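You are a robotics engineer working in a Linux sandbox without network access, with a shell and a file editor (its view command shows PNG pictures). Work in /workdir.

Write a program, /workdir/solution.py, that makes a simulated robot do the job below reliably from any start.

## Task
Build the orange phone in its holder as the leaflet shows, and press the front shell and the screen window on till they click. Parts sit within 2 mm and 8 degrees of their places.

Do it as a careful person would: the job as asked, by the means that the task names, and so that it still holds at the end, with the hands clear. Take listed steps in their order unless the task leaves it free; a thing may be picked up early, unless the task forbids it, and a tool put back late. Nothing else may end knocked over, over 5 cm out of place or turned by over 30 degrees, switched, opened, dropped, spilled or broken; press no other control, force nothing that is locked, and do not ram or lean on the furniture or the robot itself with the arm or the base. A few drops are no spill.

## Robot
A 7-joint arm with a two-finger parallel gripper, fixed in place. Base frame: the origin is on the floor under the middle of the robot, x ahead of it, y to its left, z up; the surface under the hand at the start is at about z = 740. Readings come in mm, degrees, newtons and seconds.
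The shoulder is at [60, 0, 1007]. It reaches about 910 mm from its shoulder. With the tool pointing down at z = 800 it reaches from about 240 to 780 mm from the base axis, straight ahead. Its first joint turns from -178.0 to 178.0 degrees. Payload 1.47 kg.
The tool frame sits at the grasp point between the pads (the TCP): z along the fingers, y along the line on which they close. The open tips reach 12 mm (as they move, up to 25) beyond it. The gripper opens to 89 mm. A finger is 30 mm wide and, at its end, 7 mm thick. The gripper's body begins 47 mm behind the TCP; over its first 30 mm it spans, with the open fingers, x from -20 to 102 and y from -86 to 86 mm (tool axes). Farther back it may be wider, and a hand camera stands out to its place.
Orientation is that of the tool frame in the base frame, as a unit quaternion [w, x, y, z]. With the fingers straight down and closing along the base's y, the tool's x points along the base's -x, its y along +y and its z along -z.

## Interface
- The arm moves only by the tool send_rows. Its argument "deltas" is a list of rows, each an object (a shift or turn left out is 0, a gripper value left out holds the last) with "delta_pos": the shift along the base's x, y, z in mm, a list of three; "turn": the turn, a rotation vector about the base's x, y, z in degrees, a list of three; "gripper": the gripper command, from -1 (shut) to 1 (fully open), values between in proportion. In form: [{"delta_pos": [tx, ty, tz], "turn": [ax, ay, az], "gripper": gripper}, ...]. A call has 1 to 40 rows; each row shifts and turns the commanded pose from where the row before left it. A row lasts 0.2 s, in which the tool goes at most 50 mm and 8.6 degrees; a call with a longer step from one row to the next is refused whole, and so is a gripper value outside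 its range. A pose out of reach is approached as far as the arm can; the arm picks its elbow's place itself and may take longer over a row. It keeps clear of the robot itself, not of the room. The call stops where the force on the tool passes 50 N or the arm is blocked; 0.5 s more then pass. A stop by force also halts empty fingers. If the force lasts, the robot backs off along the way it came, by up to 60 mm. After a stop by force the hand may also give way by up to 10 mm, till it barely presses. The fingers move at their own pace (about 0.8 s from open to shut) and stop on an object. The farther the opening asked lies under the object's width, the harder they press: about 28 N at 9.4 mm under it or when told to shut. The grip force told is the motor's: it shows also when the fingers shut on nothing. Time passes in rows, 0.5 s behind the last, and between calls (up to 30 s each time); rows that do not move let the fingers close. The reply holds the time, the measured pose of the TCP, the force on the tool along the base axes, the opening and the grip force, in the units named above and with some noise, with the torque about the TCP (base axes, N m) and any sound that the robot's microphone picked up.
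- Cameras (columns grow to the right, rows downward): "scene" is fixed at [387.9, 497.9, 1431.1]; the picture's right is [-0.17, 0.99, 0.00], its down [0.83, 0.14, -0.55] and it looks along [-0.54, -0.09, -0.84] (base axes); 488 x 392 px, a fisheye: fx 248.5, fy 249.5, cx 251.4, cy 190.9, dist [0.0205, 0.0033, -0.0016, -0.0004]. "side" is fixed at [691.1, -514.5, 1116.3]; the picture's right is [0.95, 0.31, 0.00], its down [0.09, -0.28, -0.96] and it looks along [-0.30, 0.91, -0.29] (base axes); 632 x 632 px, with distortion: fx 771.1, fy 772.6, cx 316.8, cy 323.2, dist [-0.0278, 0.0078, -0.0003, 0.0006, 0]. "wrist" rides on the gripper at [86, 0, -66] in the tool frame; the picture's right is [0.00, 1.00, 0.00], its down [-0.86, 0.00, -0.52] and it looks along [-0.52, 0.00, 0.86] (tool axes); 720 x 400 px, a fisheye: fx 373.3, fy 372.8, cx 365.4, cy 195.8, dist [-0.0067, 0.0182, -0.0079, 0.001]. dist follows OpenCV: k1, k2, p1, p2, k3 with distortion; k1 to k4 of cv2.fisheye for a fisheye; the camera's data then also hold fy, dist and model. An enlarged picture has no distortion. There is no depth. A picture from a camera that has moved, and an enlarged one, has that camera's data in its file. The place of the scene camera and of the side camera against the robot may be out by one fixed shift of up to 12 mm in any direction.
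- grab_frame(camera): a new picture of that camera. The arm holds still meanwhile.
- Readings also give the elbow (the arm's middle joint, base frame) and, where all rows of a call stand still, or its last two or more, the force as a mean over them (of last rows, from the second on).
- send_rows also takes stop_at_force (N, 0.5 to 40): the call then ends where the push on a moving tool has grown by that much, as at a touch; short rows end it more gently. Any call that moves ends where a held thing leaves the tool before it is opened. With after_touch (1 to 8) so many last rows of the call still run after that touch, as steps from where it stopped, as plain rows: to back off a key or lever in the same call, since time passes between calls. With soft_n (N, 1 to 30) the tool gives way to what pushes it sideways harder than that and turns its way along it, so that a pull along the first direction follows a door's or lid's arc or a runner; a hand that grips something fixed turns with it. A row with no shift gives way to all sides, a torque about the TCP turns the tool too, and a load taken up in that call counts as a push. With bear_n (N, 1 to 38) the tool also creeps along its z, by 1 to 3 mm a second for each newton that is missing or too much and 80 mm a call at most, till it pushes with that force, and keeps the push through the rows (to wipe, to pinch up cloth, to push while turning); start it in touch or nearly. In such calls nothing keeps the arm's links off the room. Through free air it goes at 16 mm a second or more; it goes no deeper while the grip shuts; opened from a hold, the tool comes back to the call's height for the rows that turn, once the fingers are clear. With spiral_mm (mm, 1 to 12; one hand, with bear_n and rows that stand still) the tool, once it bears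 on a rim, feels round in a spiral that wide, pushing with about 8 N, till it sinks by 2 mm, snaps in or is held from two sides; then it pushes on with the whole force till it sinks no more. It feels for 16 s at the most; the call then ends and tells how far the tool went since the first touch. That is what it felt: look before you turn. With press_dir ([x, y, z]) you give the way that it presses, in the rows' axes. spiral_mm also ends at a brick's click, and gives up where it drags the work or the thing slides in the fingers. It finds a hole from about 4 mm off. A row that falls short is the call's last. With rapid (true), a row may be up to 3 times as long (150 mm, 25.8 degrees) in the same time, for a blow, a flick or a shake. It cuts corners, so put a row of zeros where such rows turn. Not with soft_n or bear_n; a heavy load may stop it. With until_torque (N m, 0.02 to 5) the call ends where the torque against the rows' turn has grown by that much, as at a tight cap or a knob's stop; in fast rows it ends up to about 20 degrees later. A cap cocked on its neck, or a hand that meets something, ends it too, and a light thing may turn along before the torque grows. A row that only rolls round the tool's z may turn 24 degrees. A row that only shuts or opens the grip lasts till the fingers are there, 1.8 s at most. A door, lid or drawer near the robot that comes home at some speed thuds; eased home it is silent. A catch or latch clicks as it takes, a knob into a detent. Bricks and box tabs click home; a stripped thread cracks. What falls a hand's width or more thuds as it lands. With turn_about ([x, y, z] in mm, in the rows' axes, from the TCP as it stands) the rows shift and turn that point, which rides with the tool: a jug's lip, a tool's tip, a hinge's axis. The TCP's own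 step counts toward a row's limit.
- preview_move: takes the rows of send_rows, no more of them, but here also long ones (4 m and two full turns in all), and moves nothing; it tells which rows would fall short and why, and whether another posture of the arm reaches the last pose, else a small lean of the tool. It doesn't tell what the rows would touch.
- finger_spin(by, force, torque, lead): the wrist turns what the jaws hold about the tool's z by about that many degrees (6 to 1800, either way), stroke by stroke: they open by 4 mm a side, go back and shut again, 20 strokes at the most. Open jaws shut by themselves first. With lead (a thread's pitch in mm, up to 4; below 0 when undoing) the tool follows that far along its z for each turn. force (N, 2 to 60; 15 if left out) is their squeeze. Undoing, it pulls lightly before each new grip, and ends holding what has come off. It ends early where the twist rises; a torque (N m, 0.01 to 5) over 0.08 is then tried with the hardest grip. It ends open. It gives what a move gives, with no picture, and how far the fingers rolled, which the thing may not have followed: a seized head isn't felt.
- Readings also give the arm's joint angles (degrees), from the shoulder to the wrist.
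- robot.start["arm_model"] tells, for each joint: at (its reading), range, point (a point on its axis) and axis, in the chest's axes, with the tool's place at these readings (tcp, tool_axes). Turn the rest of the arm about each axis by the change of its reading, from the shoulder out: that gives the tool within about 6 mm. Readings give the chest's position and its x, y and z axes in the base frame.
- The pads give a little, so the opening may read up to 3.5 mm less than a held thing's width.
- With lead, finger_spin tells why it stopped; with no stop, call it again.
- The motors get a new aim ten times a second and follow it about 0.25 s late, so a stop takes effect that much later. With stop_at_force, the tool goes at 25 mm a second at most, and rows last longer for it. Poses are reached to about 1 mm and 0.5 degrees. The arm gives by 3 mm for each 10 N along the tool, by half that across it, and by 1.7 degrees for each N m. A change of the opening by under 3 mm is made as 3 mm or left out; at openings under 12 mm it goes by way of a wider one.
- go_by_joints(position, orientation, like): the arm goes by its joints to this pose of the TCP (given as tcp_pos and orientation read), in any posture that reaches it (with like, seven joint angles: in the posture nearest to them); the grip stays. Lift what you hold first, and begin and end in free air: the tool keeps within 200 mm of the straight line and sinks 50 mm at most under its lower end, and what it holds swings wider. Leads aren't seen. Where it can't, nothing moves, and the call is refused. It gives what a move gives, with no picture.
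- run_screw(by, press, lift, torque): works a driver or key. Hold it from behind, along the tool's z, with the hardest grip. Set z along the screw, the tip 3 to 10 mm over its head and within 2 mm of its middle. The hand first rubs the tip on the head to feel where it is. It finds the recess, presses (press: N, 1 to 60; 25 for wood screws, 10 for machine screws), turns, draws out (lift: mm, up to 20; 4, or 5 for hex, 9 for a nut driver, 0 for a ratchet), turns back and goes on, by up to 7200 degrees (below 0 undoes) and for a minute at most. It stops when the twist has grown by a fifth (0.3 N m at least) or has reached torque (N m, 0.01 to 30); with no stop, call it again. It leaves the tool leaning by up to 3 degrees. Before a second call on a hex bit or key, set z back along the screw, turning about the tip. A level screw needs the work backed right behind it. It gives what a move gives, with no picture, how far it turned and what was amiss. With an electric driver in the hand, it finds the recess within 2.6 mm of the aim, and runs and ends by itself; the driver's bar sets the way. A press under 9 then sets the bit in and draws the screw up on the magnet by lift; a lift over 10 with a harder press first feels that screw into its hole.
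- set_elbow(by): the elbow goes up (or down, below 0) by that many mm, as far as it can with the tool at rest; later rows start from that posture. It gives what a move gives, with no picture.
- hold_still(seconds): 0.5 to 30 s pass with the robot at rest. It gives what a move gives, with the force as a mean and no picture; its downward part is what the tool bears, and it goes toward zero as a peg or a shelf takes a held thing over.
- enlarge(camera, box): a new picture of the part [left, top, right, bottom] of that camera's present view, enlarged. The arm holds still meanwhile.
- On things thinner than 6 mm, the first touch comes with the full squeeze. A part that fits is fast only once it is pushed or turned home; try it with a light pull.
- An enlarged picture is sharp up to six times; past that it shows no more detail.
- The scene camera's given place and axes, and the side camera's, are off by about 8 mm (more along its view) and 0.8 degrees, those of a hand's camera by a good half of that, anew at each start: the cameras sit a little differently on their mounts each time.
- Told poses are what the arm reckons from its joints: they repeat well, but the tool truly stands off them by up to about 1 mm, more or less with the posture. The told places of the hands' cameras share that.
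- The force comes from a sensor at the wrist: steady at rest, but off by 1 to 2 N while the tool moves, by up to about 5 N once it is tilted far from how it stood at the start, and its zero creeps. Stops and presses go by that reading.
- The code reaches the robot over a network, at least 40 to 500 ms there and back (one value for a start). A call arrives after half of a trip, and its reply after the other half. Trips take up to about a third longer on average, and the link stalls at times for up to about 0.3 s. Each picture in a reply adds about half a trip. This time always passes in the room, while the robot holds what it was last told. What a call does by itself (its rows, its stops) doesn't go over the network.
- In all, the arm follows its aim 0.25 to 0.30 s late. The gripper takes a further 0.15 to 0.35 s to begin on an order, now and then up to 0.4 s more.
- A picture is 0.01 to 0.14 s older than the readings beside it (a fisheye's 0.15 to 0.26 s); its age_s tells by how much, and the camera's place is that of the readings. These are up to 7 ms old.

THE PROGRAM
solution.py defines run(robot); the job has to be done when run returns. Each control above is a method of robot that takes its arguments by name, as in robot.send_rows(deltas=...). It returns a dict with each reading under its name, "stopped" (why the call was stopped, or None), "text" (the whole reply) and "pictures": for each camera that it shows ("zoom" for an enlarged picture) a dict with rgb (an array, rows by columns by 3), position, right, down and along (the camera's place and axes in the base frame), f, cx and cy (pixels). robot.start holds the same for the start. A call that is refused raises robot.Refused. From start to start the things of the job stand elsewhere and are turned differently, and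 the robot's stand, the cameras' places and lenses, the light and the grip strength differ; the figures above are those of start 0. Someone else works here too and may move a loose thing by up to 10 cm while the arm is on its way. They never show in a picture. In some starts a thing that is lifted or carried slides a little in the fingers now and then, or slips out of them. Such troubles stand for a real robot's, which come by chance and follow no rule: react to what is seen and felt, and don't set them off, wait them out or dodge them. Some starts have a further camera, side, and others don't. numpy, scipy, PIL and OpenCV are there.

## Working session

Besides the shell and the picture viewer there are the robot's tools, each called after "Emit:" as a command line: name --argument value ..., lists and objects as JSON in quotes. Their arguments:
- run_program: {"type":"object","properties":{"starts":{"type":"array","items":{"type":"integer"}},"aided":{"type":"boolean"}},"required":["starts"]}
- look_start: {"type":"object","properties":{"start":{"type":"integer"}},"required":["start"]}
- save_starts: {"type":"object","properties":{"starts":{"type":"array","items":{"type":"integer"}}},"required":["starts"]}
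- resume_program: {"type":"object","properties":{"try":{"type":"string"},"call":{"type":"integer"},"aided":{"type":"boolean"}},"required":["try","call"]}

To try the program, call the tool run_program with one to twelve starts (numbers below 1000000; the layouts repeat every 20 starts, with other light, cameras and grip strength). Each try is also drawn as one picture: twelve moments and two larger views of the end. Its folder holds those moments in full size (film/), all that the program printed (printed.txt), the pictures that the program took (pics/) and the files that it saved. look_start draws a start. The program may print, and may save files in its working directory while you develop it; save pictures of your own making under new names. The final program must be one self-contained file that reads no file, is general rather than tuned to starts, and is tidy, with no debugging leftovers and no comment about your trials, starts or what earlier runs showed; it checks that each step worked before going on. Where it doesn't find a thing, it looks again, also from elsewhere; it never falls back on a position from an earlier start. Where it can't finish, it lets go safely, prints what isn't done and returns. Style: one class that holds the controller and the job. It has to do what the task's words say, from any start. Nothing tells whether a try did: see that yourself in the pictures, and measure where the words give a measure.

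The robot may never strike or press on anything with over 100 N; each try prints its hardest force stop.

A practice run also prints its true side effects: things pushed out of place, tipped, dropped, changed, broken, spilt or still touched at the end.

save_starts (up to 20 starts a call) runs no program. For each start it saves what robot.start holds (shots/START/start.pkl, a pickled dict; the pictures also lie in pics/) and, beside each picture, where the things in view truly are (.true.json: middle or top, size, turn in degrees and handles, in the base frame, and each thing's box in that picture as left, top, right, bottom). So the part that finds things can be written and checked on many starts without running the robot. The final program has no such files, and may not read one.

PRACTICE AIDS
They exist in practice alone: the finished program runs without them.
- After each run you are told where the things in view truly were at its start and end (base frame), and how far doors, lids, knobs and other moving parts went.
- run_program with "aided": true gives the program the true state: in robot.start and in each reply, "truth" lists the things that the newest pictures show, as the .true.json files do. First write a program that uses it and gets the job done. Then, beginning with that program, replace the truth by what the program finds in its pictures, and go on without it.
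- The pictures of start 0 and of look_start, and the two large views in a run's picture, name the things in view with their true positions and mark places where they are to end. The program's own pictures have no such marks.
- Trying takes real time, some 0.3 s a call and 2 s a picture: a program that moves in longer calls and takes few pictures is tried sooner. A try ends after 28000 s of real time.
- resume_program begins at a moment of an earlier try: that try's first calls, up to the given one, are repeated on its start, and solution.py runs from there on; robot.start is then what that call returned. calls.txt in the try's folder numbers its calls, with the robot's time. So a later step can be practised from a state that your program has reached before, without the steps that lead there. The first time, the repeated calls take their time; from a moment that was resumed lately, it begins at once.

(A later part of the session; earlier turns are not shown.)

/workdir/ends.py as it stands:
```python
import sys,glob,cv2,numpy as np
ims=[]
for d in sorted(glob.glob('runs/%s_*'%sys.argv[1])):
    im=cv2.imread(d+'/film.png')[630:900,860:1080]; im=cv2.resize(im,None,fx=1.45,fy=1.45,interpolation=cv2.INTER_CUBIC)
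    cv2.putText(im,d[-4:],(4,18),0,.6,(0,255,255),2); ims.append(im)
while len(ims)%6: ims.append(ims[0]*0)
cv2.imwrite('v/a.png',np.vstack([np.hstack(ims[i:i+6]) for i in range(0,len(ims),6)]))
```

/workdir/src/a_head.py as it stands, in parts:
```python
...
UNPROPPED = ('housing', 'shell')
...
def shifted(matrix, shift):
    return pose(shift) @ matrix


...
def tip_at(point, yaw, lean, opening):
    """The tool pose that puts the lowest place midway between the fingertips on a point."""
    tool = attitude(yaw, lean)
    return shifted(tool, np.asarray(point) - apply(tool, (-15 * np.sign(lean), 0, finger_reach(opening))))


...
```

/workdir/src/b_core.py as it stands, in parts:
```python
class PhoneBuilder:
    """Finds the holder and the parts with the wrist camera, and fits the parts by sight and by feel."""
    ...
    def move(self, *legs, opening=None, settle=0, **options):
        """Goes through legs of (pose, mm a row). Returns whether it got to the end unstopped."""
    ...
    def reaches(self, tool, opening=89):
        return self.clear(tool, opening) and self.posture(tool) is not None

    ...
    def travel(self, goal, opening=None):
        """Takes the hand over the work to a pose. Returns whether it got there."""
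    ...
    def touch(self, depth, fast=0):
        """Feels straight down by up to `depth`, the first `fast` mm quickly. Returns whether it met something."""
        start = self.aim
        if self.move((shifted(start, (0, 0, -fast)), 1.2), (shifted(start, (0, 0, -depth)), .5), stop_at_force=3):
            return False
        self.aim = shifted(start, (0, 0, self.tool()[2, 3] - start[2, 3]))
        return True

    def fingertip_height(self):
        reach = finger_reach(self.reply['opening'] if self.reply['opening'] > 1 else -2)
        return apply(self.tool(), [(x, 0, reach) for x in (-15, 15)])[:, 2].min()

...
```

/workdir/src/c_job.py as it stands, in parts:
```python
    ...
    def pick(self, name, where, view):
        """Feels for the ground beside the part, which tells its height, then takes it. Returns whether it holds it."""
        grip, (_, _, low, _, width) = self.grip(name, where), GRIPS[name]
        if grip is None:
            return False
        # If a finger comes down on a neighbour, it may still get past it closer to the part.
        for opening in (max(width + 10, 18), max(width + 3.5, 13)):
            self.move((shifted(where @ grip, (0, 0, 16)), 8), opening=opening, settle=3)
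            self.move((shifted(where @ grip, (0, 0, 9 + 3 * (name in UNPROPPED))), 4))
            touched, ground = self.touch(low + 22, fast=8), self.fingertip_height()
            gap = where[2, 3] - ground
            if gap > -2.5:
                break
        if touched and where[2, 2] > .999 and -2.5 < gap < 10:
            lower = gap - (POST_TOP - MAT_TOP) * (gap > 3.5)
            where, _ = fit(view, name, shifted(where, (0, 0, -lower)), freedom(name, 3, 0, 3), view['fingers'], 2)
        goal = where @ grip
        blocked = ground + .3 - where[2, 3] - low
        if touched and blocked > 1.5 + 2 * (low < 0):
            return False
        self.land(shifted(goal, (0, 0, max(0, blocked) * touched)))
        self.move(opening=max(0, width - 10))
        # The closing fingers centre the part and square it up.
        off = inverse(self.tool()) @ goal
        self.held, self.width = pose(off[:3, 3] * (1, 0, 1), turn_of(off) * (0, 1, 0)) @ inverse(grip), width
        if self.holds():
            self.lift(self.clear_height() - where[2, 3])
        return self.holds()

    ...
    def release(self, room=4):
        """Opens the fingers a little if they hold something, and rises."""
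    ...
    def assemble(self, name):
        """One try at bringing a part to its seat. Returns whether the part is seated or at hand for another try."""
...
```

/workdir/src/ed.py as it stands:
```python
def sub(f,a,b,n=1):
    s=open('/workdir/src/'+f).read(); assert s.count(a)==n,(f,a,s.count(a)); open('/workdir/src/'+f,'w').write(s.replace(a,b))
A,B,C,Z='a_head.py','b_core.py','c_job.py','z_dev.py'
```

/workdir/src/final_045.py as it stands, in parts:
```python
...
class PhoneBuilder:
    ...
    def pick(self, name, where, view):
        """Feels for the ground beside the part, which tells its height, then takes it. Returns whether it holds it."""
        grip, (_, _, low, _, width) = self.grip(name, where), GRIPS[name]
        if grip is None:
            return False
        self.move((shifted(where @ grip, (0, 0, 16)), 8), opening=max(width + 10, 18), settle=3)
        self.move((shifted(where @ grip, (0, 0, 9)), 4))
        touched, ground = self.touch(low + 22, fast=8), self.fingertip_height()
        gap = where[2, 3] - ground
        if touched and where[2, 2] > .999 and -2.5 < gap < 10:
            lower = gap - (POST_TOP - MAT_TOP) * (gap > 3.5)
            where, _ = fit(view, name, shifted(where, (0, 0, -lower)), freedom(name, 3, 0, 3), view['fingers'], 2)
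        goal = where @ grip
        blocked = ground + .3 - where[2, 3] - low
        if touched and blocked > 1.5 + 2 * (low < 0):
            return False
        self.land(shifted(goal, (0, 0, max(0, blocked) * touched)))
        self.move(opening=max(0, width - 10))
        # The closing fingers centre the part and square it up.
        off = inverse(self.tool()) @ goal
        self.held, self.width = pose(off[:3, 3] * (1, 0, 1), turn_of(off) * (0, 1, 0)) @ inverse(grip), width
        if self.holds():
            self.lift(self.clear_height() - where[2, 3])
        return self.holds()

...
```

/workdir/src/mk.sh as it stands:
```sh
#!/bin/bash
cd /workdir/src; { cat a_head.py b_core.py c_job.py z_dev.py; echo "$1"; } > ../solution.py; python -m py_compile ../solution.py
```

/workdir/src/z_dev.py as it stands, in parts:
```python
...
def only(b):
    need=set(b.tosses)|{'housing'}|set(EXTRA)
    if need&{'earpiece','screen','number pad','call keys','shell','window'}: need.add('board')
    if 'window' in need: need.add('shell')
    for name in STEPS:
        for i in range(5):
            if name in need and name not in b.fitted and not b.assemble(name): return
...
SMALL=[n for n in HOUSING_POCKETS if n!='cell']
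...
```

View /workdir/v/a.png

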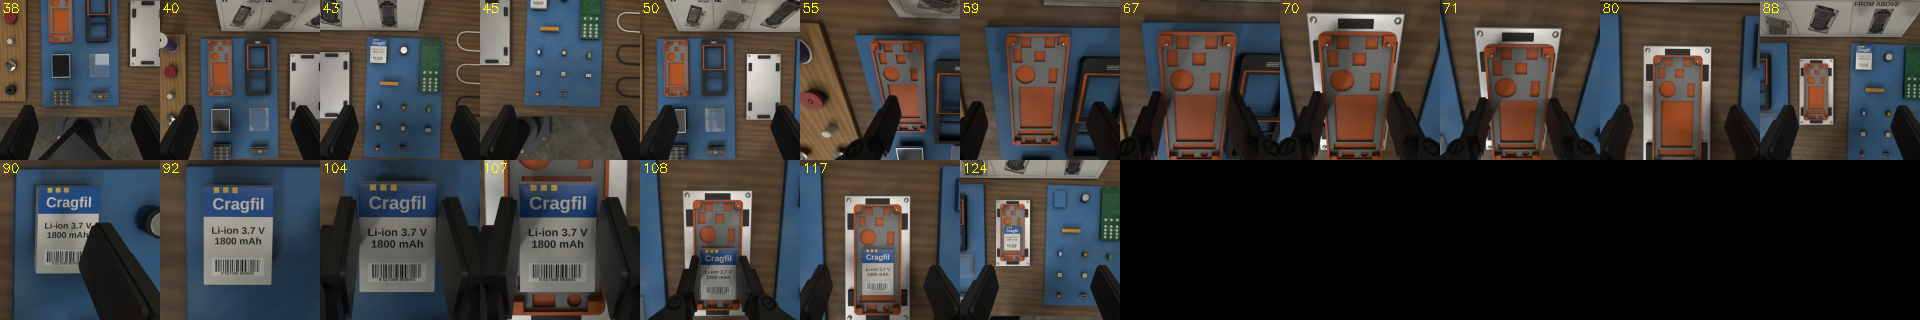

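```bash
cd /workdir/src; cat > z_shove.py <<'EOF'
def shove(b,name,amount,yoff=0):
    s=np.sign(amount); home=b.loose[name]
    for lean in (0,10,20,30):
        T=home@tip_at((-s*43,yoff,2),0,lean,-2)
        if b.reaches(T,0): break
    print('SHOVE',name,amount,yoff,lean)
    b.travel(shifted(T,(0,0,20)),opening=0); b.move((T,2),settle=2)
    b.move((shifted(T,home[:3,0]*(amount+7*s)),2),settle=3); b.move((shifted(b.aim,-home[:3,0]*3*s),2)); b.release()
    b.summary.append('shove %s %d'%(name,amount))
def scen(b):
    k=CASES[int(b.rng.integers(len(CASES)))]; y=b.rng.uniform(-8,8)
    if k[0]=='late':
        b.assemble('housing'); shove(b,'shell',k[1],y); b.tosses=[str(b.rng.choice(SMALL))]
    else: shove(b,k[0],k[1],y)
    only(b)
PhoneBuilder.finish=scen
EXTRA=['shell']
EOF
./mk.sh "$(cat z_shove.py)
CASES=[('shell',-24),('shell',-28),('shell',-32),('housing',24),('housing',30),('late',-45),('late',-70),('late',-92)]"; cat ../lg.sh ../rl.sh
```

```text
#!/bin/bash
# lg.sh run part -> log of that part
awk -v p="$2" '/^ASSEMBLE/{on=(p=="" || index($0,"ASSEMBLE " p)==1)} on' runs/$1/log.txt | sed -E 's/^ +//; s/, / /g; s/-0\.00/0/g; s/0\.00/0/g; s/ +$//'
#!/bin/bash
# recovery lines of a run
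grep -v "^      \|state\|fit#\|cand \|^INSPECT\|^RELEASE\|^PICK\|^INSERT\|^CHECK" runs/$1/log.txt | awk '/TRUE/{t=$0; next} {if(t!="" && ($0 ~ /recognise|inspect/)){print t}; t=""; print}' | sed -n "/${2:-TOSS\|RECOVER}/,\$p" | sed 's/\.[0-9][0-9]\]/]/g; s/\(\.[0-9]\)[0-9]/\1/g' | cut -c1-170
```

Emit:
run_program --starts '[1341,1342,1343,1344,1345,1346,1347,1348,1351,1352]' --aided true

```text
start 1341: the program ran to its end; ended at 541 s after 230 calls; force stops 0; side effects: none; picture: runs/055_start1341/film.png
truly, at the start (base frame, mm): rear housing middle [343.0, 446.0, 752.0], turned -44.0 degrees; phone cell middle [601.0, 242.0, 756.0], turned -47.0 degrees; ringer middle [645.0, 201.0, 756.0], turned -47.0 degrees; vibrator motor middle [508.0, 148.0, 756.0], turned -47.0 degrees; rear camera middle [549.0, 104.0, 756.0], turned -47.0 degrees; torch diode middle [471.0, 114.0, 756.0], turned -47.0 degrees; torch diode middle [513.0, 70.0, 756.0], turned -47.0 degrees; earphone connector middle [587.0, 58.0, 756.0], turned -47.0 degrees; aerial strip middle [565.0, 169.0, 756.0], turned -47.0 degrees; charging connector middle [552.0, 25.0, 756.0], turned -47.0 degrees; mouthpiece capsule middle [435.0, 79.0, 756.0], turned -47.0 degrees; main board middle [664.0, 128.0, 754.0], turned -47.0 degrees; phone screen middle [256.0, 355.0, 755.0], turned -44.0 degrees; earpiece middle [476.0, 36.0, 755.0], turned -47.0 degrees; call key strip middle [271.0, 238.0, 757.0], turned -44.0 degrees; number pad middle [203.0, 300.0, 757.0], turned -44.0 degrees
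truly, at the end (base frame, mm): rear housing middle [462.0, 264.0, 756.0], turned -45.0 degrees; phone cell middle [601.0, 242.0, 756.0], turned -47.0 degrees; ringer middle [645.0, 201.0, 756.0], turned -47.0 degrees; vibrator motor middle [508.0, 148.0, 756.0], turned -47.0 degrees; rear camera middle [549.0, 104.0, 756.0], turned -47.0 degrees; torch diode middle [496.0, 315.0, 755.0], turned -135.0 degrees; torch diode middle [513.0, 70.0, 756.0], turned -47.0 degrees; earphone connector middle [587.0, 58.0, 756.0], turned -47.0 degrees; aerial strip middle [565.0, 169.0, 756.0], turned -47.0 degrees; charging connector middle [552.0, 25.0, 756.0], turned -47.0 degrees; mouthpiece capsule middle [435.0, 79.0, 756.0], turned -47.0 degrees; main board middle [462.0, 264.0, 760.0], turned -45.0 degrees; phone screen middle [256.0, 355.0, 755.0], turned -44.0 degrees; earpiece middle [476.0, 36.0, 755.0], turned -47.0 degrees; call key strip middle [271.0, 238.0, 757.0], turned -44.0 degrees; number pad middle [203.0, 300.0, 757.0], turned -44.0 degrees
shove shell -92 toss left di:2/3R1 | fitted 4

start 1342: the program ran to its end; ended at 596 s after 240 calls; force stops 0; side effects: none; picture: runs/055_start1342/film.png
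truly, at the start (base frame, mm): rear housing middle [361.0, 400.0, 752.0], turned -30.0 degrees; phone cell middle [623.0, 213.0, 756.0], turned -42.0 degrees; ringer middle [670.0, 176.0, 756.0], turned -42.0 degrees; vibrator motor middle [537.0, 113.0, 756.0], turned -42.0 degrees; rear camera middle [581.0, 73.0, 756.0], turned -42.0 degrees; torch diode middle [503.0, 76.0, 756.0], turned -42.0 degrees; torch diode middle [547.0, 36.0, 756.0], turned -42.0 degrees; earphone connector middle [622.0, 29.0, 756.0], turned -42.0 degrees; aerial strip middle [592.0, 138.0, 756.0], turned -42.0 degrees; charging connector middle [590.0, -6.0, 756.0], turned -42.0 degrees; mouthpiece capsule middle [469.0, 39.0, 756.0], turned -42.0 degrees; main board middle [694.0, 105.0, 754.0], turned -42.0 degrees; phone screen middle [296.0, 307.0, 755.0], turned -41.0 degrees; earpiece middle [513.0, -1.0, 755.0], turned -42.0 degrees; call key strip middle [317.0, 190.0, 757.0], turned -41.0 degrees; number pad middle [245.0, 248.0, 757.0], turned -41.0 degrees
truly, at the end (base frame, mm): rear housing middle [498.0, 229.0, 756.0], turned -45.0 degrees; phone cell middle [623.0, 213.0, 756.0], turned -42.0 degrees; ringer middle [670.0, 176.0, 756.0], turned -42.0 degrees; vibrator motor middle [537.0, 113.0, 756.0], turned -42.0 degrees; rear camera middle [581.0, 73.0, 756.0], turned -42.0 degrees; torch diode middle [503.0, 76.0, 756.0], turned -42.0 degrees; torch diode middle [547.0, 36.0, 756.0], turned -42.0 degrees; earphone connector middle [622.0, 29.0, 756.0], turned -42.0 degrees; aerial strip middle [463.0, 194.0, 755.0], turned -45.0 degrees; charging connector middle [590.0, -6.0, 756.0], turned -42.0 degrees; mouthpiece capsule middle [469.0, 39.0, 756.0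], turned -42.0 degrees; main board middle [497.0, 229.0, 760.0], turned -45.0 degrees; phone screen middle [296.0, 307.0, 755.0], turned -41.0 degrees; earpiece middle [513.0, -1.0, 755.0], turned -42.0 degrees; call key strip middle [317.0, 190.0, 757.0], turned -41.0 degrees; number pad middle [245.0, 248.0, 757.0], turned -41.0 degrees
shove shell -45 toss aerial:2/3R1 | fitted 4

start 1343: the program ran to its end; ended at 391 s after 171 calls; force stops 0; side effects: none; picture: runs/055_start1343/film.png
truly, at the start (base frame, mm): rear housing middle [519.0, 483.0, 752.0], turned -45.0 degrees; phone cell middle [769.0, 294.0, 756.0], turned -47.0 degrees; ringer middle [813.0, 253.0, 756.0], turned -47.0 degrees; vibrator motor middle [676.0, 200.0, 756.0], turned -47.0 degrees; rear camera middle [717.0, 157.0, 756.0], turned -47.0 degrees; torch diode middle [640.0, 166.0, 756.0], turned -47.0 degrees; torch diode middle [681.0, 122.0, 756.0], turned -47.0 degrees; earphone connector middle [756.0, 110.0, 756.0], turned -47.0 degrees; aerial strip middle [733.0, 221.0, 756.0], turned -47.0 degrees; charging connector middle [721.0, 77.0, 756.0], turned -47.0 degrees; mouthpiece capsule middle [604.0, 131.0, 756.0], turned -47.0 degrees; main board middle [833.0, 180.0, 754.0], turned -47.0 degrees; phone screen middle [430.0, 393.0, 755.0], turned -45.0 degrees; earpiece middle [645.0, 88.0, 755.0], turned -47.0 degrees; call key strip middle [444.0, 276.0, 757.0], turned -45.0 degrees; number pad middle [376.0, 338.0, 757.0], turned -45.0 degrees
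truly, at the end (base frame, mm): rear housing middle [639.0, 300.0, 756.0], turned -45.0 degrees; phone cell middle [769.0, 294.0, 756.0], turned -47.0 degrees; ringer middle [813.0, 253.0, 756.0], turned -47.0 degrees; vibrator motor middle [676.0, 200.0, 756.0], turned -47.0 degrees; rear camera middle [717.0, 157.0, 756.0], turned -47.0 degrees; torch diode middle [640.0, 166.0, 756.0], turned -47.0 degrees; torch diode middle [681.0, 122.0, 756.0], turned -47.0 degrees; earphone connector middle [756.0, 110.0, 756.0], turned -47.0 degrees; aerial strip middle [733.0, 221.0, 756.0], turned -47.0 degrees; charging connector middle [721.0, 77.0, 756.0], turned -47.0 degrees; mouthpiece capsule middle [604.0, 131.0, 756.0], turned -47.0 degrees; main board middle [639.0, 299.0, 760.0], turned -45.0 degrees; phone screen middle [430.0, 393.0, 755.0], turned -45.0 degrees; earpiece middle [645.0, 88.0, 755.0], turned -47.0 degrees; call key strip middle [444.0, 276.0, 757.0], turned -45.0 degrees; number pad middle [376.0, 338.0, 757.0], turned -45.0 degrees
shove housing 24 drag housing:1/1R1 | fitted 3

start 1344: the program ran to its end; ended at 536 s after 242 calls; force stops 0; side effects: none; picture: runs/055_start1344/film.png
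truly, at the start (base frame, mm): rear housing middle [514.0, 128.0, 752.0], turned -92.0 degrees; phone cell middle [538.0, -200.0, 756.0], turned -85.0 degrees; ringer middle [548.0, -259.0, 756.0], turned -85.0 degrees; vibrator motor middle [407.0, -216.0, 756.0], turned -85.0 degrees; rear camera middle [413.0, -275.0, 756.0], turned -85.0 degrees; torch diode middle [357.0, -220.0, 756.0], turned -85.0 degrees; torch diode middle [363.0, -280.0, 756.0], turned -85.0 degrees; earphone connector middle [414.0, -335.0, 756.0], turned -85.0 degrees; aerial strip middle [465.0, -235.0, 756.0], turned -85.0 degrees; charging connector middle [366.0, -340.0, 756.0], turned -85.0 degrees; mouthpiece capsule middle [308.0, -224.0, 756.0], turned -85.0 degrees; main board middle [518.0, -328.0, 754.0], turned -85.0 degrees; phone screen middle [388.0, 132.0, 755.0], turned -92.0 degrees; earpiece middle [313.0, -284.0, 755.0], turned -85.0 degrees; call key strip middle [311.0, 43.0, 757.0], turned -92.0 degrees; number pad middle [311.0, 135.0, 757.0], turned -92.0 degrees
truly, at the end (base frame, mm): rear housing middle [464.0, -90.0, 756.0], turned -90.0 degrees; phone cell middle [538.0, -200.0, 756.0], turned -85.0 degrees; ringer middle [548.0, -259.0, 756.0], turned -85.0 degrees; vibrator motor middle [407.0, -216.0, 756.0], turned -85.0 degrees; rear camera middle [413.0, -275.0, 756.0], turned -85.0 degrees; torch diode middle [358.0, -220.0, 756.0], turned -85.0 degrees; torch diode middle [363.0, -280.0, 756.0], turned -85.0 degrees; earphone connector middle [414.0, -335.0, 756.0], turned -85.0 degrees; aerial strip middle [465.0, -235.0, 756.0], turned -85.0 degrees; charging connector middle [366.0, -340.0, 756.0], turned -85.0 degrees; mouthpiece capsule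 middle [404.0, -101.0, 755.0], turned -103.0 degrees; main board middle [463.0, -90.0, 760.0], turned -90.0 degrees; phone screen middle [388.0, 133.0, 755.0], turned -92.0 degrees; earpiece middle [313.0, -284.0, 755.0], turned -85.0 degrees; call key strip middle [311.0, 43.0, 757.0], turned -92.0 degrees; number pad middle [311.0, 135.0, 757.0], turned -92.0 degrees
shove shell -92 toss mouthpi:2/3R1 | fitted 4

start 1345: the program ran to its end; ended at 470 s after 194 calls; force stops 0; side effects: none; picture: runs/055_start1345/film.png
truly, at the start (base frame, mm): rear housing middle [516.0, 71.0, 752.0], turned -92.0 degrees; phone cell middle [535.0, -254.0, 756.0], turned -91.0 degrees; ringer middle [538.0, -314.0, 756.0], turned -91.0 degrees; vibrator motor middle [403.0, -257.0, 756.0], turned -91.0 degrees; rear camera middle [402.0, -317.0, 756.0], turned -91.0 degrees; torch diode middle [353.0, -256.0, 756.0], turned -91.0 degrees; torch diode middle [352.0, -316.0, 756.0], turned -91.0 degrees; earphone connector middle [398.0, -377.0, 756.0], turned -91.0 degrees; aerial strip middle [459.0, -281.0, 756.0], turned -91.0 degrees; charging connector middle [350.0, -376.0, 756.0], turned -91.0 degrees; mouthpiece capsule middle [303.0, -256.0, 756.0], turned -91.0 degrees; main board middle [502.0, -380.0, 754.0], turned -91.0 degrees; phone screen middle [390.0, 76.0, 755.0], turned -92.0 degrees; earpiece middle [302.0, -316.0, 755.0], turned -91.0 degrees; call key strip middle [312.0, -13.0, 757.0], turned -92.0 degrees; number pad middle [313.0, 80.0, 757.0], turned -92.0 degrees
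truly, at the end (base frame, mm): rear housing middle [464.0, -140.0, 756.0], turned -90.0 degrees; phone cell middle [535.0, -254.0, 756.0], turned -91.0 degrees; ringer middle [538.0, -314.0, 756.0], turned -91.0 degrees; vibrator motor middle [403.0, -257.0, 756.0], turned -91.0 degrees; rear camera middle [402.0, -317.0, 756.0], turned -91.0 degrees; torch diode middle [353.0, -256.0, 756.0], turned -91.0 degrees; torch diode middle [352.0, -316.0, 756.0], turned -91.0 degrees; earphone connector middle [398.0, -377.0, 756.0], turned -91.0 degrees; aerial strip middle [459.0, -281.0, 756.0], turned -91.0 degrees; charging connector middle [350.0, -376.0, 756.0], turned -91.0 degrees; mouthpiece capsule middle [303.0, -256.0, 756.0], turned -91.0 degrees; main board middle [464.0, -140.0, 760.0], turned -90.0 degrees; phone screen middle [390.0, 76.0, 755.0], turned -92.0 degrees; earpiece middle [302.0, -316.0, 755.0], turned -91.0 degrees; call key strip middle [313.0, -13.0, 757.0], turned -92.0 degrees; number pad middle [313.0, 80.0, 757.0], turned -92.0 degrees
shove shell -28 drag housing:2/1R1 board:1/3 | fitted 3

start 1346: the program ran to its end; ended at 752 s after 299 calls; force stops 0; side effects: none; picture: runs/055_start1346/film.png
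truly, at the start (base frame, mm): rear housing middle [513.0, 36.0, 752.0], turned -88.0 degrees; phone cell middle [547.0, -281.0, 756.0], turned -91.0 degrees; ringer middle [551.0, -341.0, 756.0], turned -91.0 degrees; vibrator motor middle [415.0, -283.0, 756.0], turned -91.0 degrees; rear camera middle [415.0, -343.0, 756.0], turned -91.0 degrees; torch diode middle [365.0, -283.0, 756.0], turned -91.0 degrees; torch diode middle [365.0, -343.0, 756.0], turned -91.0 degrees; earphone connector middle [410.0, -403.0, 756.0], turned -91.0 degrees; aerial strip middle [471.0, -308.0, 756.0], turned -91.0 degrees; charging connector middle [362.0, -403.0, 756.0], turned -91.0 degrees; mouthpiece capsule middle [315.0, -282.0, 756.0], turned -91.0 degrees; main board middle [514.0, -406.0, 754.0], turned -91.0 degrees; phone screen middle [387.0, 31.0, 755.0], turned -88.0 degrees; earpiece middle [315.0, -342.0, 755.0], turned -91.0 degrees; call key strip middle [317.0, -64.0, 757.0], turned -88.0 degrees; number pad middle [310.0, 28.0, 757.0], turned -88.0 degrees
truly, at the end (base frame, mm): rear housing middle [464.0, -190.0, 756.0], turned -90.0 degrees; phone cell middle [548.0, -281.0, 756.0], turned -90.0 degrees; ringer middle [491.0, -178.0, 755.0], turned -101.0 degrees; vibrator motor middle [415.0, -283.0, 756.0], turned -91.0 degrees; rear camera middle [415.0, -343.0, 756.0], turned -91.0 degrees; torch diode middle [365.0, -283.0, 756.0], turned -91.0 degrees; torch diode middle [365.0, -343.0, 756.0], turned -91.0 degrees; earphone connector middle [410.0, -403.0, 756.0], turned -91.0 degrees; aerial strip middle [471.0, -308.0, 756.0], turned -91.0 degrees; charging connector middle [362.0, -403.0, 756.0], turned -91.0 degrees; mouthpiece capsule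 middle [315.0, -282.0, 756.0], turned -91.0 degrees; main board middle [464.0, -190.0, 760.0], turned -90.0 degrees; phone screen middle [387.0, 31.0, 755.0], turned -88.0 degrees; earpiece middle [315.0, -342.0, 755.0], turned -91.0 degrees; call key strip middle [317.0, -64.0, 757.0], turned -88.0 degrees; number pad middle [310.0, 28.0, 757.0], turned -88.0 degrees
shove shell -92 toss noswing ringer:2/7R3 | fitted 4

start 1347: the program ran to its end; ended at 397 s after 175 calls; force stops 0; side effects: none; picture: runs/055_start1347/film.png
truly, at the start (base frame, mm): rear housing middle [519.0, 396.0, 752.0], turned -44.0 degrees; phone cell middle [773.0, 204.0, 756.0], turned -47.0 degrees; ringer middle [817.0, 162.0, 756.0], turned -47.0 degrees; vibrator motor middle [679.0, 111.0, 756.0], turned -47.0 degrees; rear camera middle [719.0, 67.0, 756.0], turned -47.0 degrees; torch diode middle [642.0, 77.0, 756.0], turned -47.0 degrees; torch diode middle [682.0, 33.0, 756.0], turned -47.0 degrees; earphone connector middle [757.0, 20.0, 756.0], turned -47.0 degrees; aerial strip middle [736.0, 131.0, 756.0], turned -47.0 degrees; charging connector middle [722.0, -12.0, 756.0], turned -47.0 degrees; mouthpiece capsule middle [605.0, 43.0, 756.0], turned -47.0 degrees; main board middle [835.0, 89.0, 754.0], turned -47.0 degrees; phone screen middle [431.0, 305.0, 755.0], turned -44.0 degrees; earpiece middle [646.0, -1.0, 755.0], turned -47.0 degrees; call key strip middle [446.0, 188.0, 757.0], turned -44.0 degrees; number pad middle [378.0, 250.0, 757.0], turned -44.0 degrees
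truly, at the end (base frame, mm): rear housing middle [639.0, 229.0, 756.0], turned -45.0 degrees; phone cell middle [773.0, 204.0, 756.0], turned -47.0 degrees; ringer middle [817.0, 162.0, 756.0], turned -47.0 degrees; vibrator motor middle [679.0, 111.0, 756.0], turned -47.0 degrees; rear camera middle [719.0, 67.0, 756.0], turned -47.0 degrees; torch diode middle [642.0, 77.0, 756.0], turned -47.0 degrees; torch diode middle [682.0, 33.0, 756.0], turned -47.0 degrees; earphone connector middle [757.0, 20.0, 756.0], turned -47.0 degrees; aerial strip middle [736.0, 131.0, 756.0], turned -47.0 degrees; charging connector middle [722.0, -12.0, 756.0], turned -47.0 degrees; mouthpiece capsule middle [605.0, 43.0, 756.0], turned -47.0 degrees; main board middle [640.0, 229.0, 760.0], turned -45.0 degrees; phone screen middle [431.0, 305.0, 755.0], turned -44.0 degrees; earpiece middle [646.0, -1.0, 755.0], turned -47.0 degrees; call key strip middle [446.0, 188.0, 757.0], turned -44.0 degrees; number pad middle [378.0, 250.0, 757.0], turned -44.0 degrees
shove shell -24 drag housing:2/1R1 | fitted 3

start 1348: the program ran to its end; ended at 409 s after 179 calls; force stops 0; side effects: none; picture: runs/055_start1348/film.png
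truly, at the start (base frame, mm): rear housing middle [506.0, 114.0, 752.0], turned -89.0 degrees; phone cell middle [556.0, -191.0, 756.0], turned -90.0 degrees; ringer middle [560.0, -251.0, 756.0], turned -90.0 degrees; vibrator motor middle [424.0, -195.0, 756.0], turned -90.0 degrees; rear camera middle [424.0, -255.0, 756.0], turned -90.0 degrees; torch diode middle [374.0, -195.0, 756.0], turned -90.0 degrees; torch diode middle [374.0, -255.0, 756.0], turned -90.0 degrees; earphone connector middle [420.0, -315.0, 756.0], turned -90.0 degrees; aerial strip middle [480.0, -219.0, 756.0], turned -90.0 degrees; charging connector middle [372.0, -315.0, 756.0], turned -90.0 degrees; mouthpiece capsule middle [324.0, -195.0, 756.0], turned -90.0 degrees; main board middle [524.0, -317.0, 754.0], turned -90.0 degrees; phone screen middle [380.0, 112.0, 755.0], turned -89.0 degrees; earpiece middle [324.0, -255.0, 755.0], turned -90.0 degrees; call key strip middle [308.0, 19.0, 757.0], turned -89.0 degrees; number pad middle [303.0, 111.0, 757.0], turned -89.0 degrees
truly, at the end (base frame, mm): rear housing middle [464.0, -90.0, 756.0], turned -90.0 degrees; phone cell middle [556.0, -191.0, 756.0], turned -90.0 degrees; ringer middle [560.0, -251.0, 756.0], turned -90.0 degrees; vibrator motor middle [424.0, -195.0, 756.0], turned -90.0 degrees; rear camera middle [424.0, -255.0, 756.0], turned -90.0 degrees; torch diode middle [374.0, -195.0, 756.0], turned -90.0 degrees; torch diode middle [374.0, -255.0, 756.0], turned -90.0 degrees; earphone connector middle [420.0, -315.0, 756.0], turned -90.0 degrees; aerial strip middle [480.0, -219.0, 756.0], turned -90.0 degrees; charging connector middle [372.0, -315.0, 756.0], turned -90.0 degrees; mouthpiece capsule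 middle [324.0, -195.0, 756.0], turned -90.0 degrees; main board middle [464.0, -90.0, 760.0], turned -90.0 degrees; phone screen middle [380.0, 112.0, 755.0], turned -89.0 degrees; earpiece middle [324.0, -255.0, 755.0], turned -90.0 degrees; call key strip middle [308.0, 19.0, 757.0], turned -89.0 degrees; number pad middle [303.0, 111.0, 757.0], turned -89.0 degrees
shove shell -32 drag housing:2/1R1 | fitted 3

start 1351: the program ran to its end; ended at 459 s after 180 calls; force stops 0; side effects: none; picture: runs/055_start1351/film.png
truly, at the start (base frame, mm): rear housing middle [384.0, 409.0, 752.0], turned -46.0 degrees; phone cell middle [629.0, 217.0, 756.0], turned -42.0 degrees; ringer middle [676.0, 180.0, 756.0], turned -42.0 degrees; vibrator motor middle [543.0, 117.0, 756.0], turned -42.0 degrees; rear camera middle [588.0, 77.0, 756.0], turned -42.0 degrees; torch diode middle [510.0, 80.0, 756.0], turned -42.0 degrees; torch diode middle [554.0, 40.0, 756.0], turned -42.0 degrees; earphone connector middle [629.0, 33.0, 756.0], turned -42.0 degrees; aerial strip middle [599.0, 142.0, 756.0], turned -42.0 degrees; charging connector middle [597.0, -2.0, 756.0], turned -42.0 degrees; mouthpiece capsule middle [476.0, 43.0, 756.0], turned -42.0 degrees; main board middle [701.0, 109.0, 754.0], turned -42.0 degrees; phone screen middle [294.0, 321.0, 755.0], turned -46.0 degrees; earpiece middle [520.0, 3.0, 755.0], turned -42.0 degrees; call key strip middle [305.0, 203.0, 757.0], turned -46.0 degrees; number pad middle [239.0, 267.0, 757.0], turned -46.0 degrees
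truly, at the end (base frame, mm): rear housing middle [498.0, 229.0, 756.0], turned -45.0 degrees; phone cell middle [629.0, 217.0, 756.0], turned -42.0 degrees; ringer middle [676.0, 180.0, 756.0], turned -42.0 degrees; vibrator motor middle [543.0, 117.0, 756.0], turned -42.0 degrees; rear camera middle [588.0, 77.0, 756.0], turned -42.0 degrees; torch diode middle [510.0, 80.0, 756.0], turned -42.0 degrees; torch diode middle [554.0, 40.0, 756.0], turned -42.0 degrees; earphone connector middle [629.0, 33.0, 756.0], turned -42.0 degrees; aerial strip middle [599.0, 142.0, 756.0], turned -42.0 degrees; charging connector middle [597.0, -2.0, 756.0], turned -42.0 degrees; mouthpiece capsule middle [476.0, 43.0, 756.0], turned -42.0 degrees; main board middle [498.0, 229.0, 760.0], turned -45.0 degrees; phone screen middle [294.0, 321.0, 755.0], turned -46.0 degrees; earpiece middle [520.0, 3.0, 755.0], turned -42.0 degrees; call key strip middle [305.0, 203.0, 757.0], turned -46.0 degrees; number pad middle [239.0, 267.0, 757.0], turned -46.0 degrees
shove housing 30 drag housing:1/1R1 | fitted 3

start 1352: the program ran to its end; ended at 396 s after 174 calls; force stops 0; side effects: none; picture: runs/055_start1352/film.png
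truly, at the start (base frame, mm): rear housing middle [426.0, 519.0, 752.0], turned -46.0 degrees; phone cell middle [676.0, 304.0, 756.0], turned -47.0 degrees; ringer middle [720.0, 263.0, 756.0], turned -47.0 degrees; vibrator motor middle [583.0, 211.0, 756.0], turned -47.0 degrees; rear camera middle [624.0, 167.0, 756.0], turned -47.0 degrees; torch diode middle [547.0, 176.0, 756.0], turned -47.0 degrees; torch diode middle [588.0, 133.0, 756.0], turned -47.0 degrees; earphone connector middle [662.0, 121.0, 756.0], turned -47.0 degrees; aerial strip middle [640.0, 232.0, 756.0], turned -47.0 degrees; charging connector middle [628.0, 88.0, 756.0], turned -47.0 degrees; mouthpiece capsule middle [510.0, 142.0, 756.0], turned -47.0 degrees; main board middle [739.0, 191.0, 754.0], turned -47.0 degrees; phone screen middle [336.0, 431.0, 755.0], turned -46.0 degrees; earpiece middle [551.0, 98.0, 755.0], turned -47.0 degrees; call key strip middle [347.0, 314.0, 757.0], turned -46.0 degrees; number pad middle [281.0, 377.0, 757.0], turned -46.0 degrees
truly, at the end (base frame, mm): rear housing middle [533.0, 335.0, 756.0], turned -45.0 degrees; phone cell middle [676.0, 304.0, 756.0], turned -47.0 degrees; ringer middle [720.0, 263.0, 756.0], turned -47.0 degrees; vibrator motor middle [583.0, 211.0, 756.0], turned -47.0 degrees; rear camera middle [624.0, 167.0, 756.0], turned -47.0 degrees; torch diode middle [547.0, 176.0, 756.0], turned -47.0 degrees; torch diode middle [588.0, 133.0, 756.0], turned -47.0 degrees; earphone connector middle [662.0, 121.0, 756.0], turned -47.0 degrees; aerial strip middle [640.0, 232.0, 756.0], turned -47.0 degrees; charging connector middle [628.0, 88.0, 756.0], turned -47.0 degrees; mouthpiece capsule middle [510.0, 142.0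, 756.0], turned -47.0 degrees; main board middle [533.0, 335.0, 760.0], turned -45.0 degrees; phone screen middle [336.0, 431.0, 755.0], turned -46.0 degrees; earpiece middle [551.0, 98.0, 755.0], turned -47.0 degrees; call key strip middle [347.0, 314.0, 757.0], turned -46.0 degrees; number pad middle [281.0, 377.0, 757.0], turned -46.0 degrees
shove housing 24 drag housing:1/1R1 | fitted 3
```

```bash
cd /workdir; python ends.py 055; ./lg.sh 055_start1347 housing | grep -v "^fit#\|state" | cut -c1-150 | head -60
```

```text
ASSEMBLE housing
41 send t=120.2 p=[597.5 321.3 801.7] F=[-0.1 0.0 0.1] o=0.0
42 send t=124.4 p=[559.7 284.9 939.9] F=[-0.5 -0.4 0.1] o=88.7 [-44 21 72 126 -26 20 -1]
TRUE [-202.93 33.83 1.82] yaw 1 tilt 0 [746.0 759.0]
INSPECT housing
44 send t=125.4 p=[559.6 284.9 939.9] F=[-0.5 -0.4 0.2] o=88.7
45 go_b t=126.8 p=[560.1 284.6 940.4] F=[-0.3 -0.5 0.3] o=88.7 [-50 38 83 122 -56 31 20]
46 send t=130.0 p=[556.6 363.4 790.9] F=[-0.3 -0.3 0.0] o=88.7 [-11 53 57 99 -57 49 23]
TRUE [-202.93 33.83 1.82] yaw 1 tilt 0 [746.0 759.0]
48 send t=131.4 p=[556.6 362.9 802.3] F=[-0.5 0.0 0.2] o=88.7
49 send t=134.2 p=[521.0 397.5 791.1] F=[-0.7 -0.3 0.1] o=88.7 [-7 53 58 100 -58 50 28]
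TRUE [-202.93 33.83 1.82] yaw 1 tilt 0 [746.0 759.0]
inspect [-202.71 33.62 -4.49][0.01 0 0.91]
PICK housing
51 send t=136.0 p=[521.1 397.5 787.0] F=[-0.3 -0.4 0.2] o=67.6
52 send t=137.0 p=[521.1 397.6 782.6] F=[-0.5 0.0 0.4] o=67.6
53 send t=139.1 p=[521.4 397.6 778.1] F=[-0.6 -0.1 1.7] o=67.9  T8
touch True tip 6.56 proud 4.56
54 send t=140.7 p=[521.3 397.6 786.6] F=[-0.2 -0.1 0.4] o=61.7
55 send t=141.6 p=[521.4 397.6 781.8] F=[-0.5 0.1 0.2] o=61.7
56 send t=143.5 p=[521.7 398.0 778.1] F=[-0.4 -0.4 0.1] o=61.7  T7
touch True tip 5.13 proud 3.13
pick False
RELEASE housing
57 send t=144.9 p=[521.1 397.5 796.0] F=[-0.5 -0.2 0.0] o=61.7
The housing did not reach its seat; looking for it.
RECOVER housing
EXAMINE [-202.90 33.57 -4.18][0 0 0.92] 8
58 send t=147.9 p=[498.3 367.6 845.2] F=[-0.1 -0.4 0.4] o=88.7 [-22 35 58 124 -77 19 49]
TRUE [-202.93 33.83 1.82] yaw 1 tilt 0 [746.0 759.0]
recognise 1.00 top [-202.76 33.98 -4.36][-0.04 0 0.90]
60 send t=158.3 p=[530.1 335.7 845.6] F=[-0.3 -0.2 0.1] o=88.7 [-26 37 59 123 -73 18 40]
TRUE [-202.93 33.83 1.82] yaw 1 tilt 0 [746.0 759.0]
examine ('top' '[-202.76 33.76 -4.18][0 0 0.90]')
RESCUE ('housing' 'top') [-202.76 33.76 -4.18][0 0 0.90] 0
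62 send t=161.6 p=[565.8 304.0 939.7] F=[-0.2 -0.4 0.4] o=88.7 [-44 37 79 120 -55 30 20]
TRUE [-202.93 33.83 1.82] yaw 1 tilt 0 [746.0 759.0]
cand shell [('1.32' '[-135.63 34.46]' 1) ('0.55' '[-85.36 35.55]' 1) ('0.47' '[-136.61 82.61]' -179)]
64 send t=167.5 p=[495.0 372.0 939.4] F=[-0.1 -0.6 0.5] o=88.7 [-37 29 79 124 -55 27 33]
TRUE [-202.93 33.83 1.82] yaw 1 tilt 0 [746.0 759.0]
grips []
66 send t=176.0 p=[519.8 396.3 791.3] F=[-0.1 -0.4 0.7] o=0.0 [-8 44 47 114 -83 19 54]
67 send t=182.7 p=[519.7 396.6 776.6] F=[-0.1 -0.9 1.2] o=0.0  T30
touch True tip -1.98 proud -3.98
68 send t=184.7 p=[515.0 402.4 776.5] F=[0.7 -1.5 4.1] o=0.0
RELEASE housing
69 send t=186.1 p=[514.3 401.5 792.5] F=[0.0 -0.5 0.3] o=0.0
drag True [-210.76 33.76 -4.18][0 0 0.90]
EXAMINE [-210.76 33.76 -4.18][0 0 0.90] 8
70 send t=186.9 p=[514.2 402.1 800.8] F=[0.0 -0.4 0.3] o=0.0
71 send t=190.8 p=[493.6 372.6 845.0] F=[-0.4 -0.6 0.6] o=88.7 [-18 32 55 124 -73 16 48]
TRUE [-210.71 34.58 1.82] yaw 1 tilt 0 [746.0 759.0]
recognise 1.00 top [-210.38 34.33 -4.30][-0.06 -0.01 0.85]
73 send t=200.5 p=[525.4 341.1 844.7] F=[-0.1 -0.5 0.6] o=88.7 [-24 35 57 123 -71 16 40]
TRUE [-210.71 34.58 1.82] yaw 1 tilt 0 [746.0 759.0]
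examine ('top' '[-210.37 34.22 -4.18][0 0 0.85]')
recover True
=> housing False off  picks 1 touches 0 t=200 real 87
ASSEMBLE housing
75 send t=203.7 p=[556.9 287.4 939.5] F=[-0.3 -0.4 0.5] o=88.7 [-49 34 81 123 -51 28 17]
```

View /workdir/v/a.png

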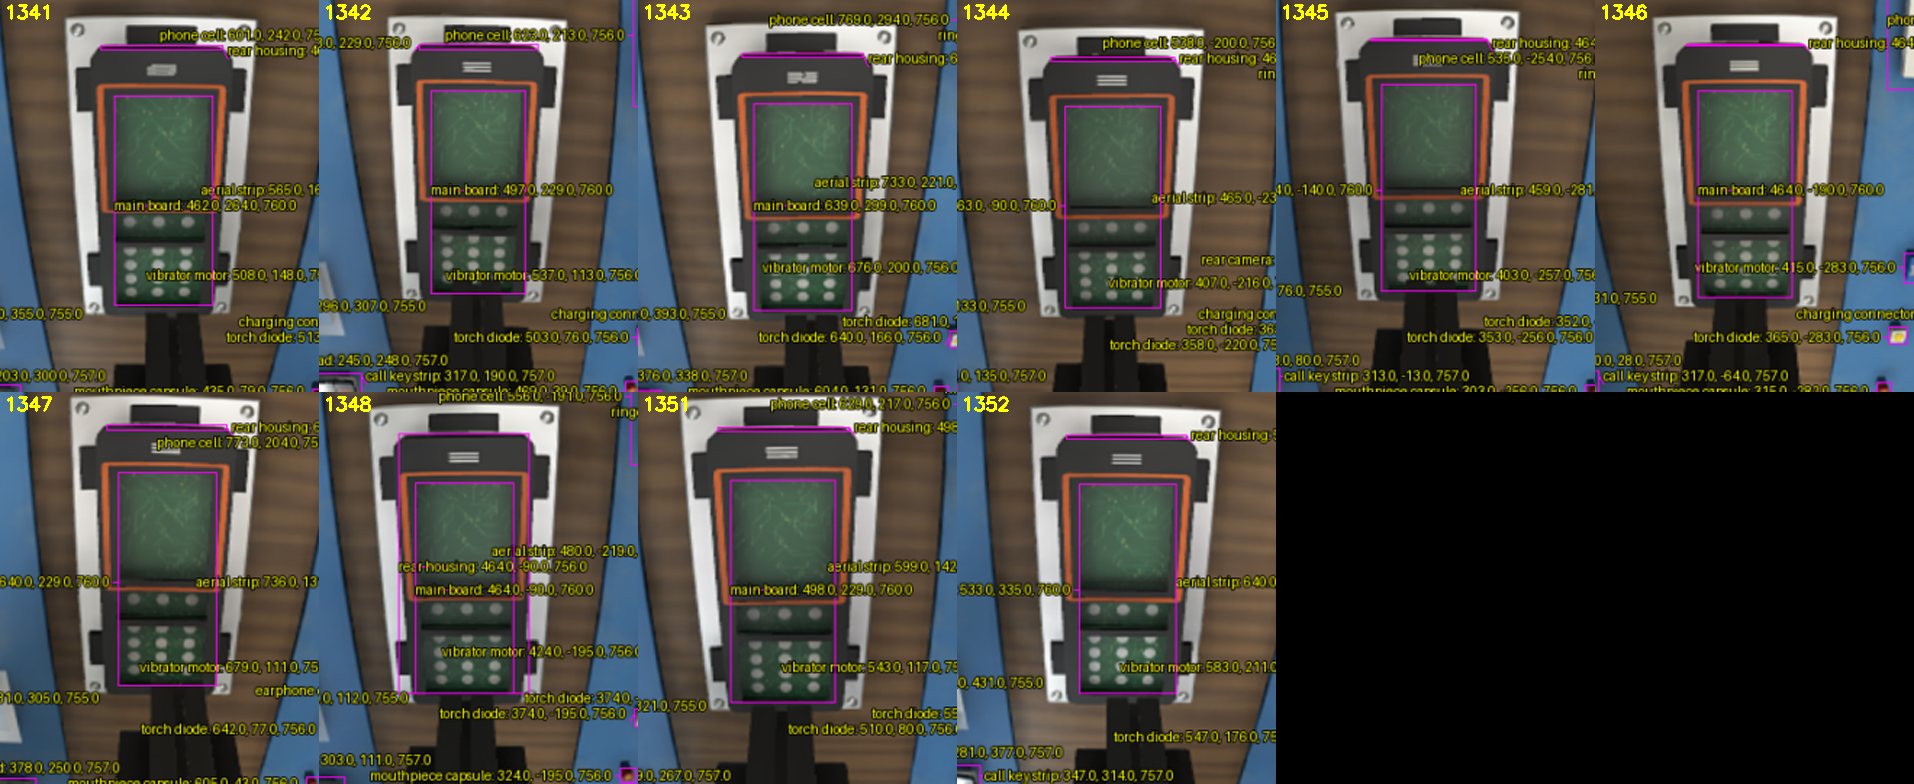

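```bash
cd /workdir/src; cat > /tmp/e.py <<'EOF'
from ed import *
sub(C,'''        # If a finger comes down on a neighbour, it may still get past it closer to the part.
        for opening in (max(width + 10, 18), max(width + 3.5, 13)):
            self.move((shifted(where @ grip, (0, 0, 16)), 8), opening=opening, settle=3)
            self.move((shifted(where @ grip, (0, 0, 9 + 3 * (name in UNPROPPED))), 4))
            touched, ground = self.touch(low + 22, fast=8), self.fingertip_height()
            gap = where[2, 3] - ground
            if gap > -2.5:
                break
''','''        self.move((shifted(where @ grip, (0, 0, 16)), 8), opening=max(width + 10, 18), settle=3)
        self.move((shifted(where @ grip, (0, 0, 12 if name in UNPROPPED else 9)), 4))
        touched, ground = self.touch(low + 22, fast=8), self.fingertip_height()
        gap = where[2, 3] - ground
''')
EOF
PYTHONPATH=. python /tmp/e.py; ./mk.sh "short(); TOSS=lambda g:[str(g.choice(['housing','housing','shell','screen','number pad','cell'])),str(g.choice(SMALL))]"; diff c_job.045 c_job.py
```

```text
159c159
<         self.move((shifted(where @ grip, (0, 0, 9)), 4))
---
>         self.move((shifted(where @ grip, (0, 0, 12 if name in UNPROPPED else 9)), 4))
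417,419c417,431
<         if is_small(name):
<             return self.homes['housing'] @ pose((0, -35, 0))
<         return self.homes.get(name, self.homes['housing'])
---
>         if name in self.homes and name != 'housing' and not is_small(name):
>             return self.homes[name]
>         place = self.homes['housing'] @ pose((0, -35 * is_small(name), 0))
>         if name == 'shell' or 'shell' not in self.loose:
>             return place
>         # The fingers need room between the part and the shell.
>         beside, room = (inverse(place) @ self.loose['shell'])[0, 3], (SIZES['shell'][0] + SIZES[name][0]) / 2 + 22
>         return place @ pose((min(0, beside - room) if beside > 45 else beside + room, 0, 0))
> 
>     def track_shell(self):
>         """Looks whether the shell has been moved, and notes where it lies now."""
>         views = self.survey([(inverse(self.holder) @ self.loose['shell'])[:2, 3]])
>         for score, where in self.candidates('shell', views, any_turn('shell'))[:1]:
>             if score > 1.1 and distance(where, self.loose['shell']) > 4:
>                 self.loose['shell'] = where
518c530
<                     if self.touch(14, fast=4):
---
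>                     if self.touch(17, fast=4):
554a567,568
>         if name != 'shell' and 'shell' in self.loose:
>             self.track_shell()
```

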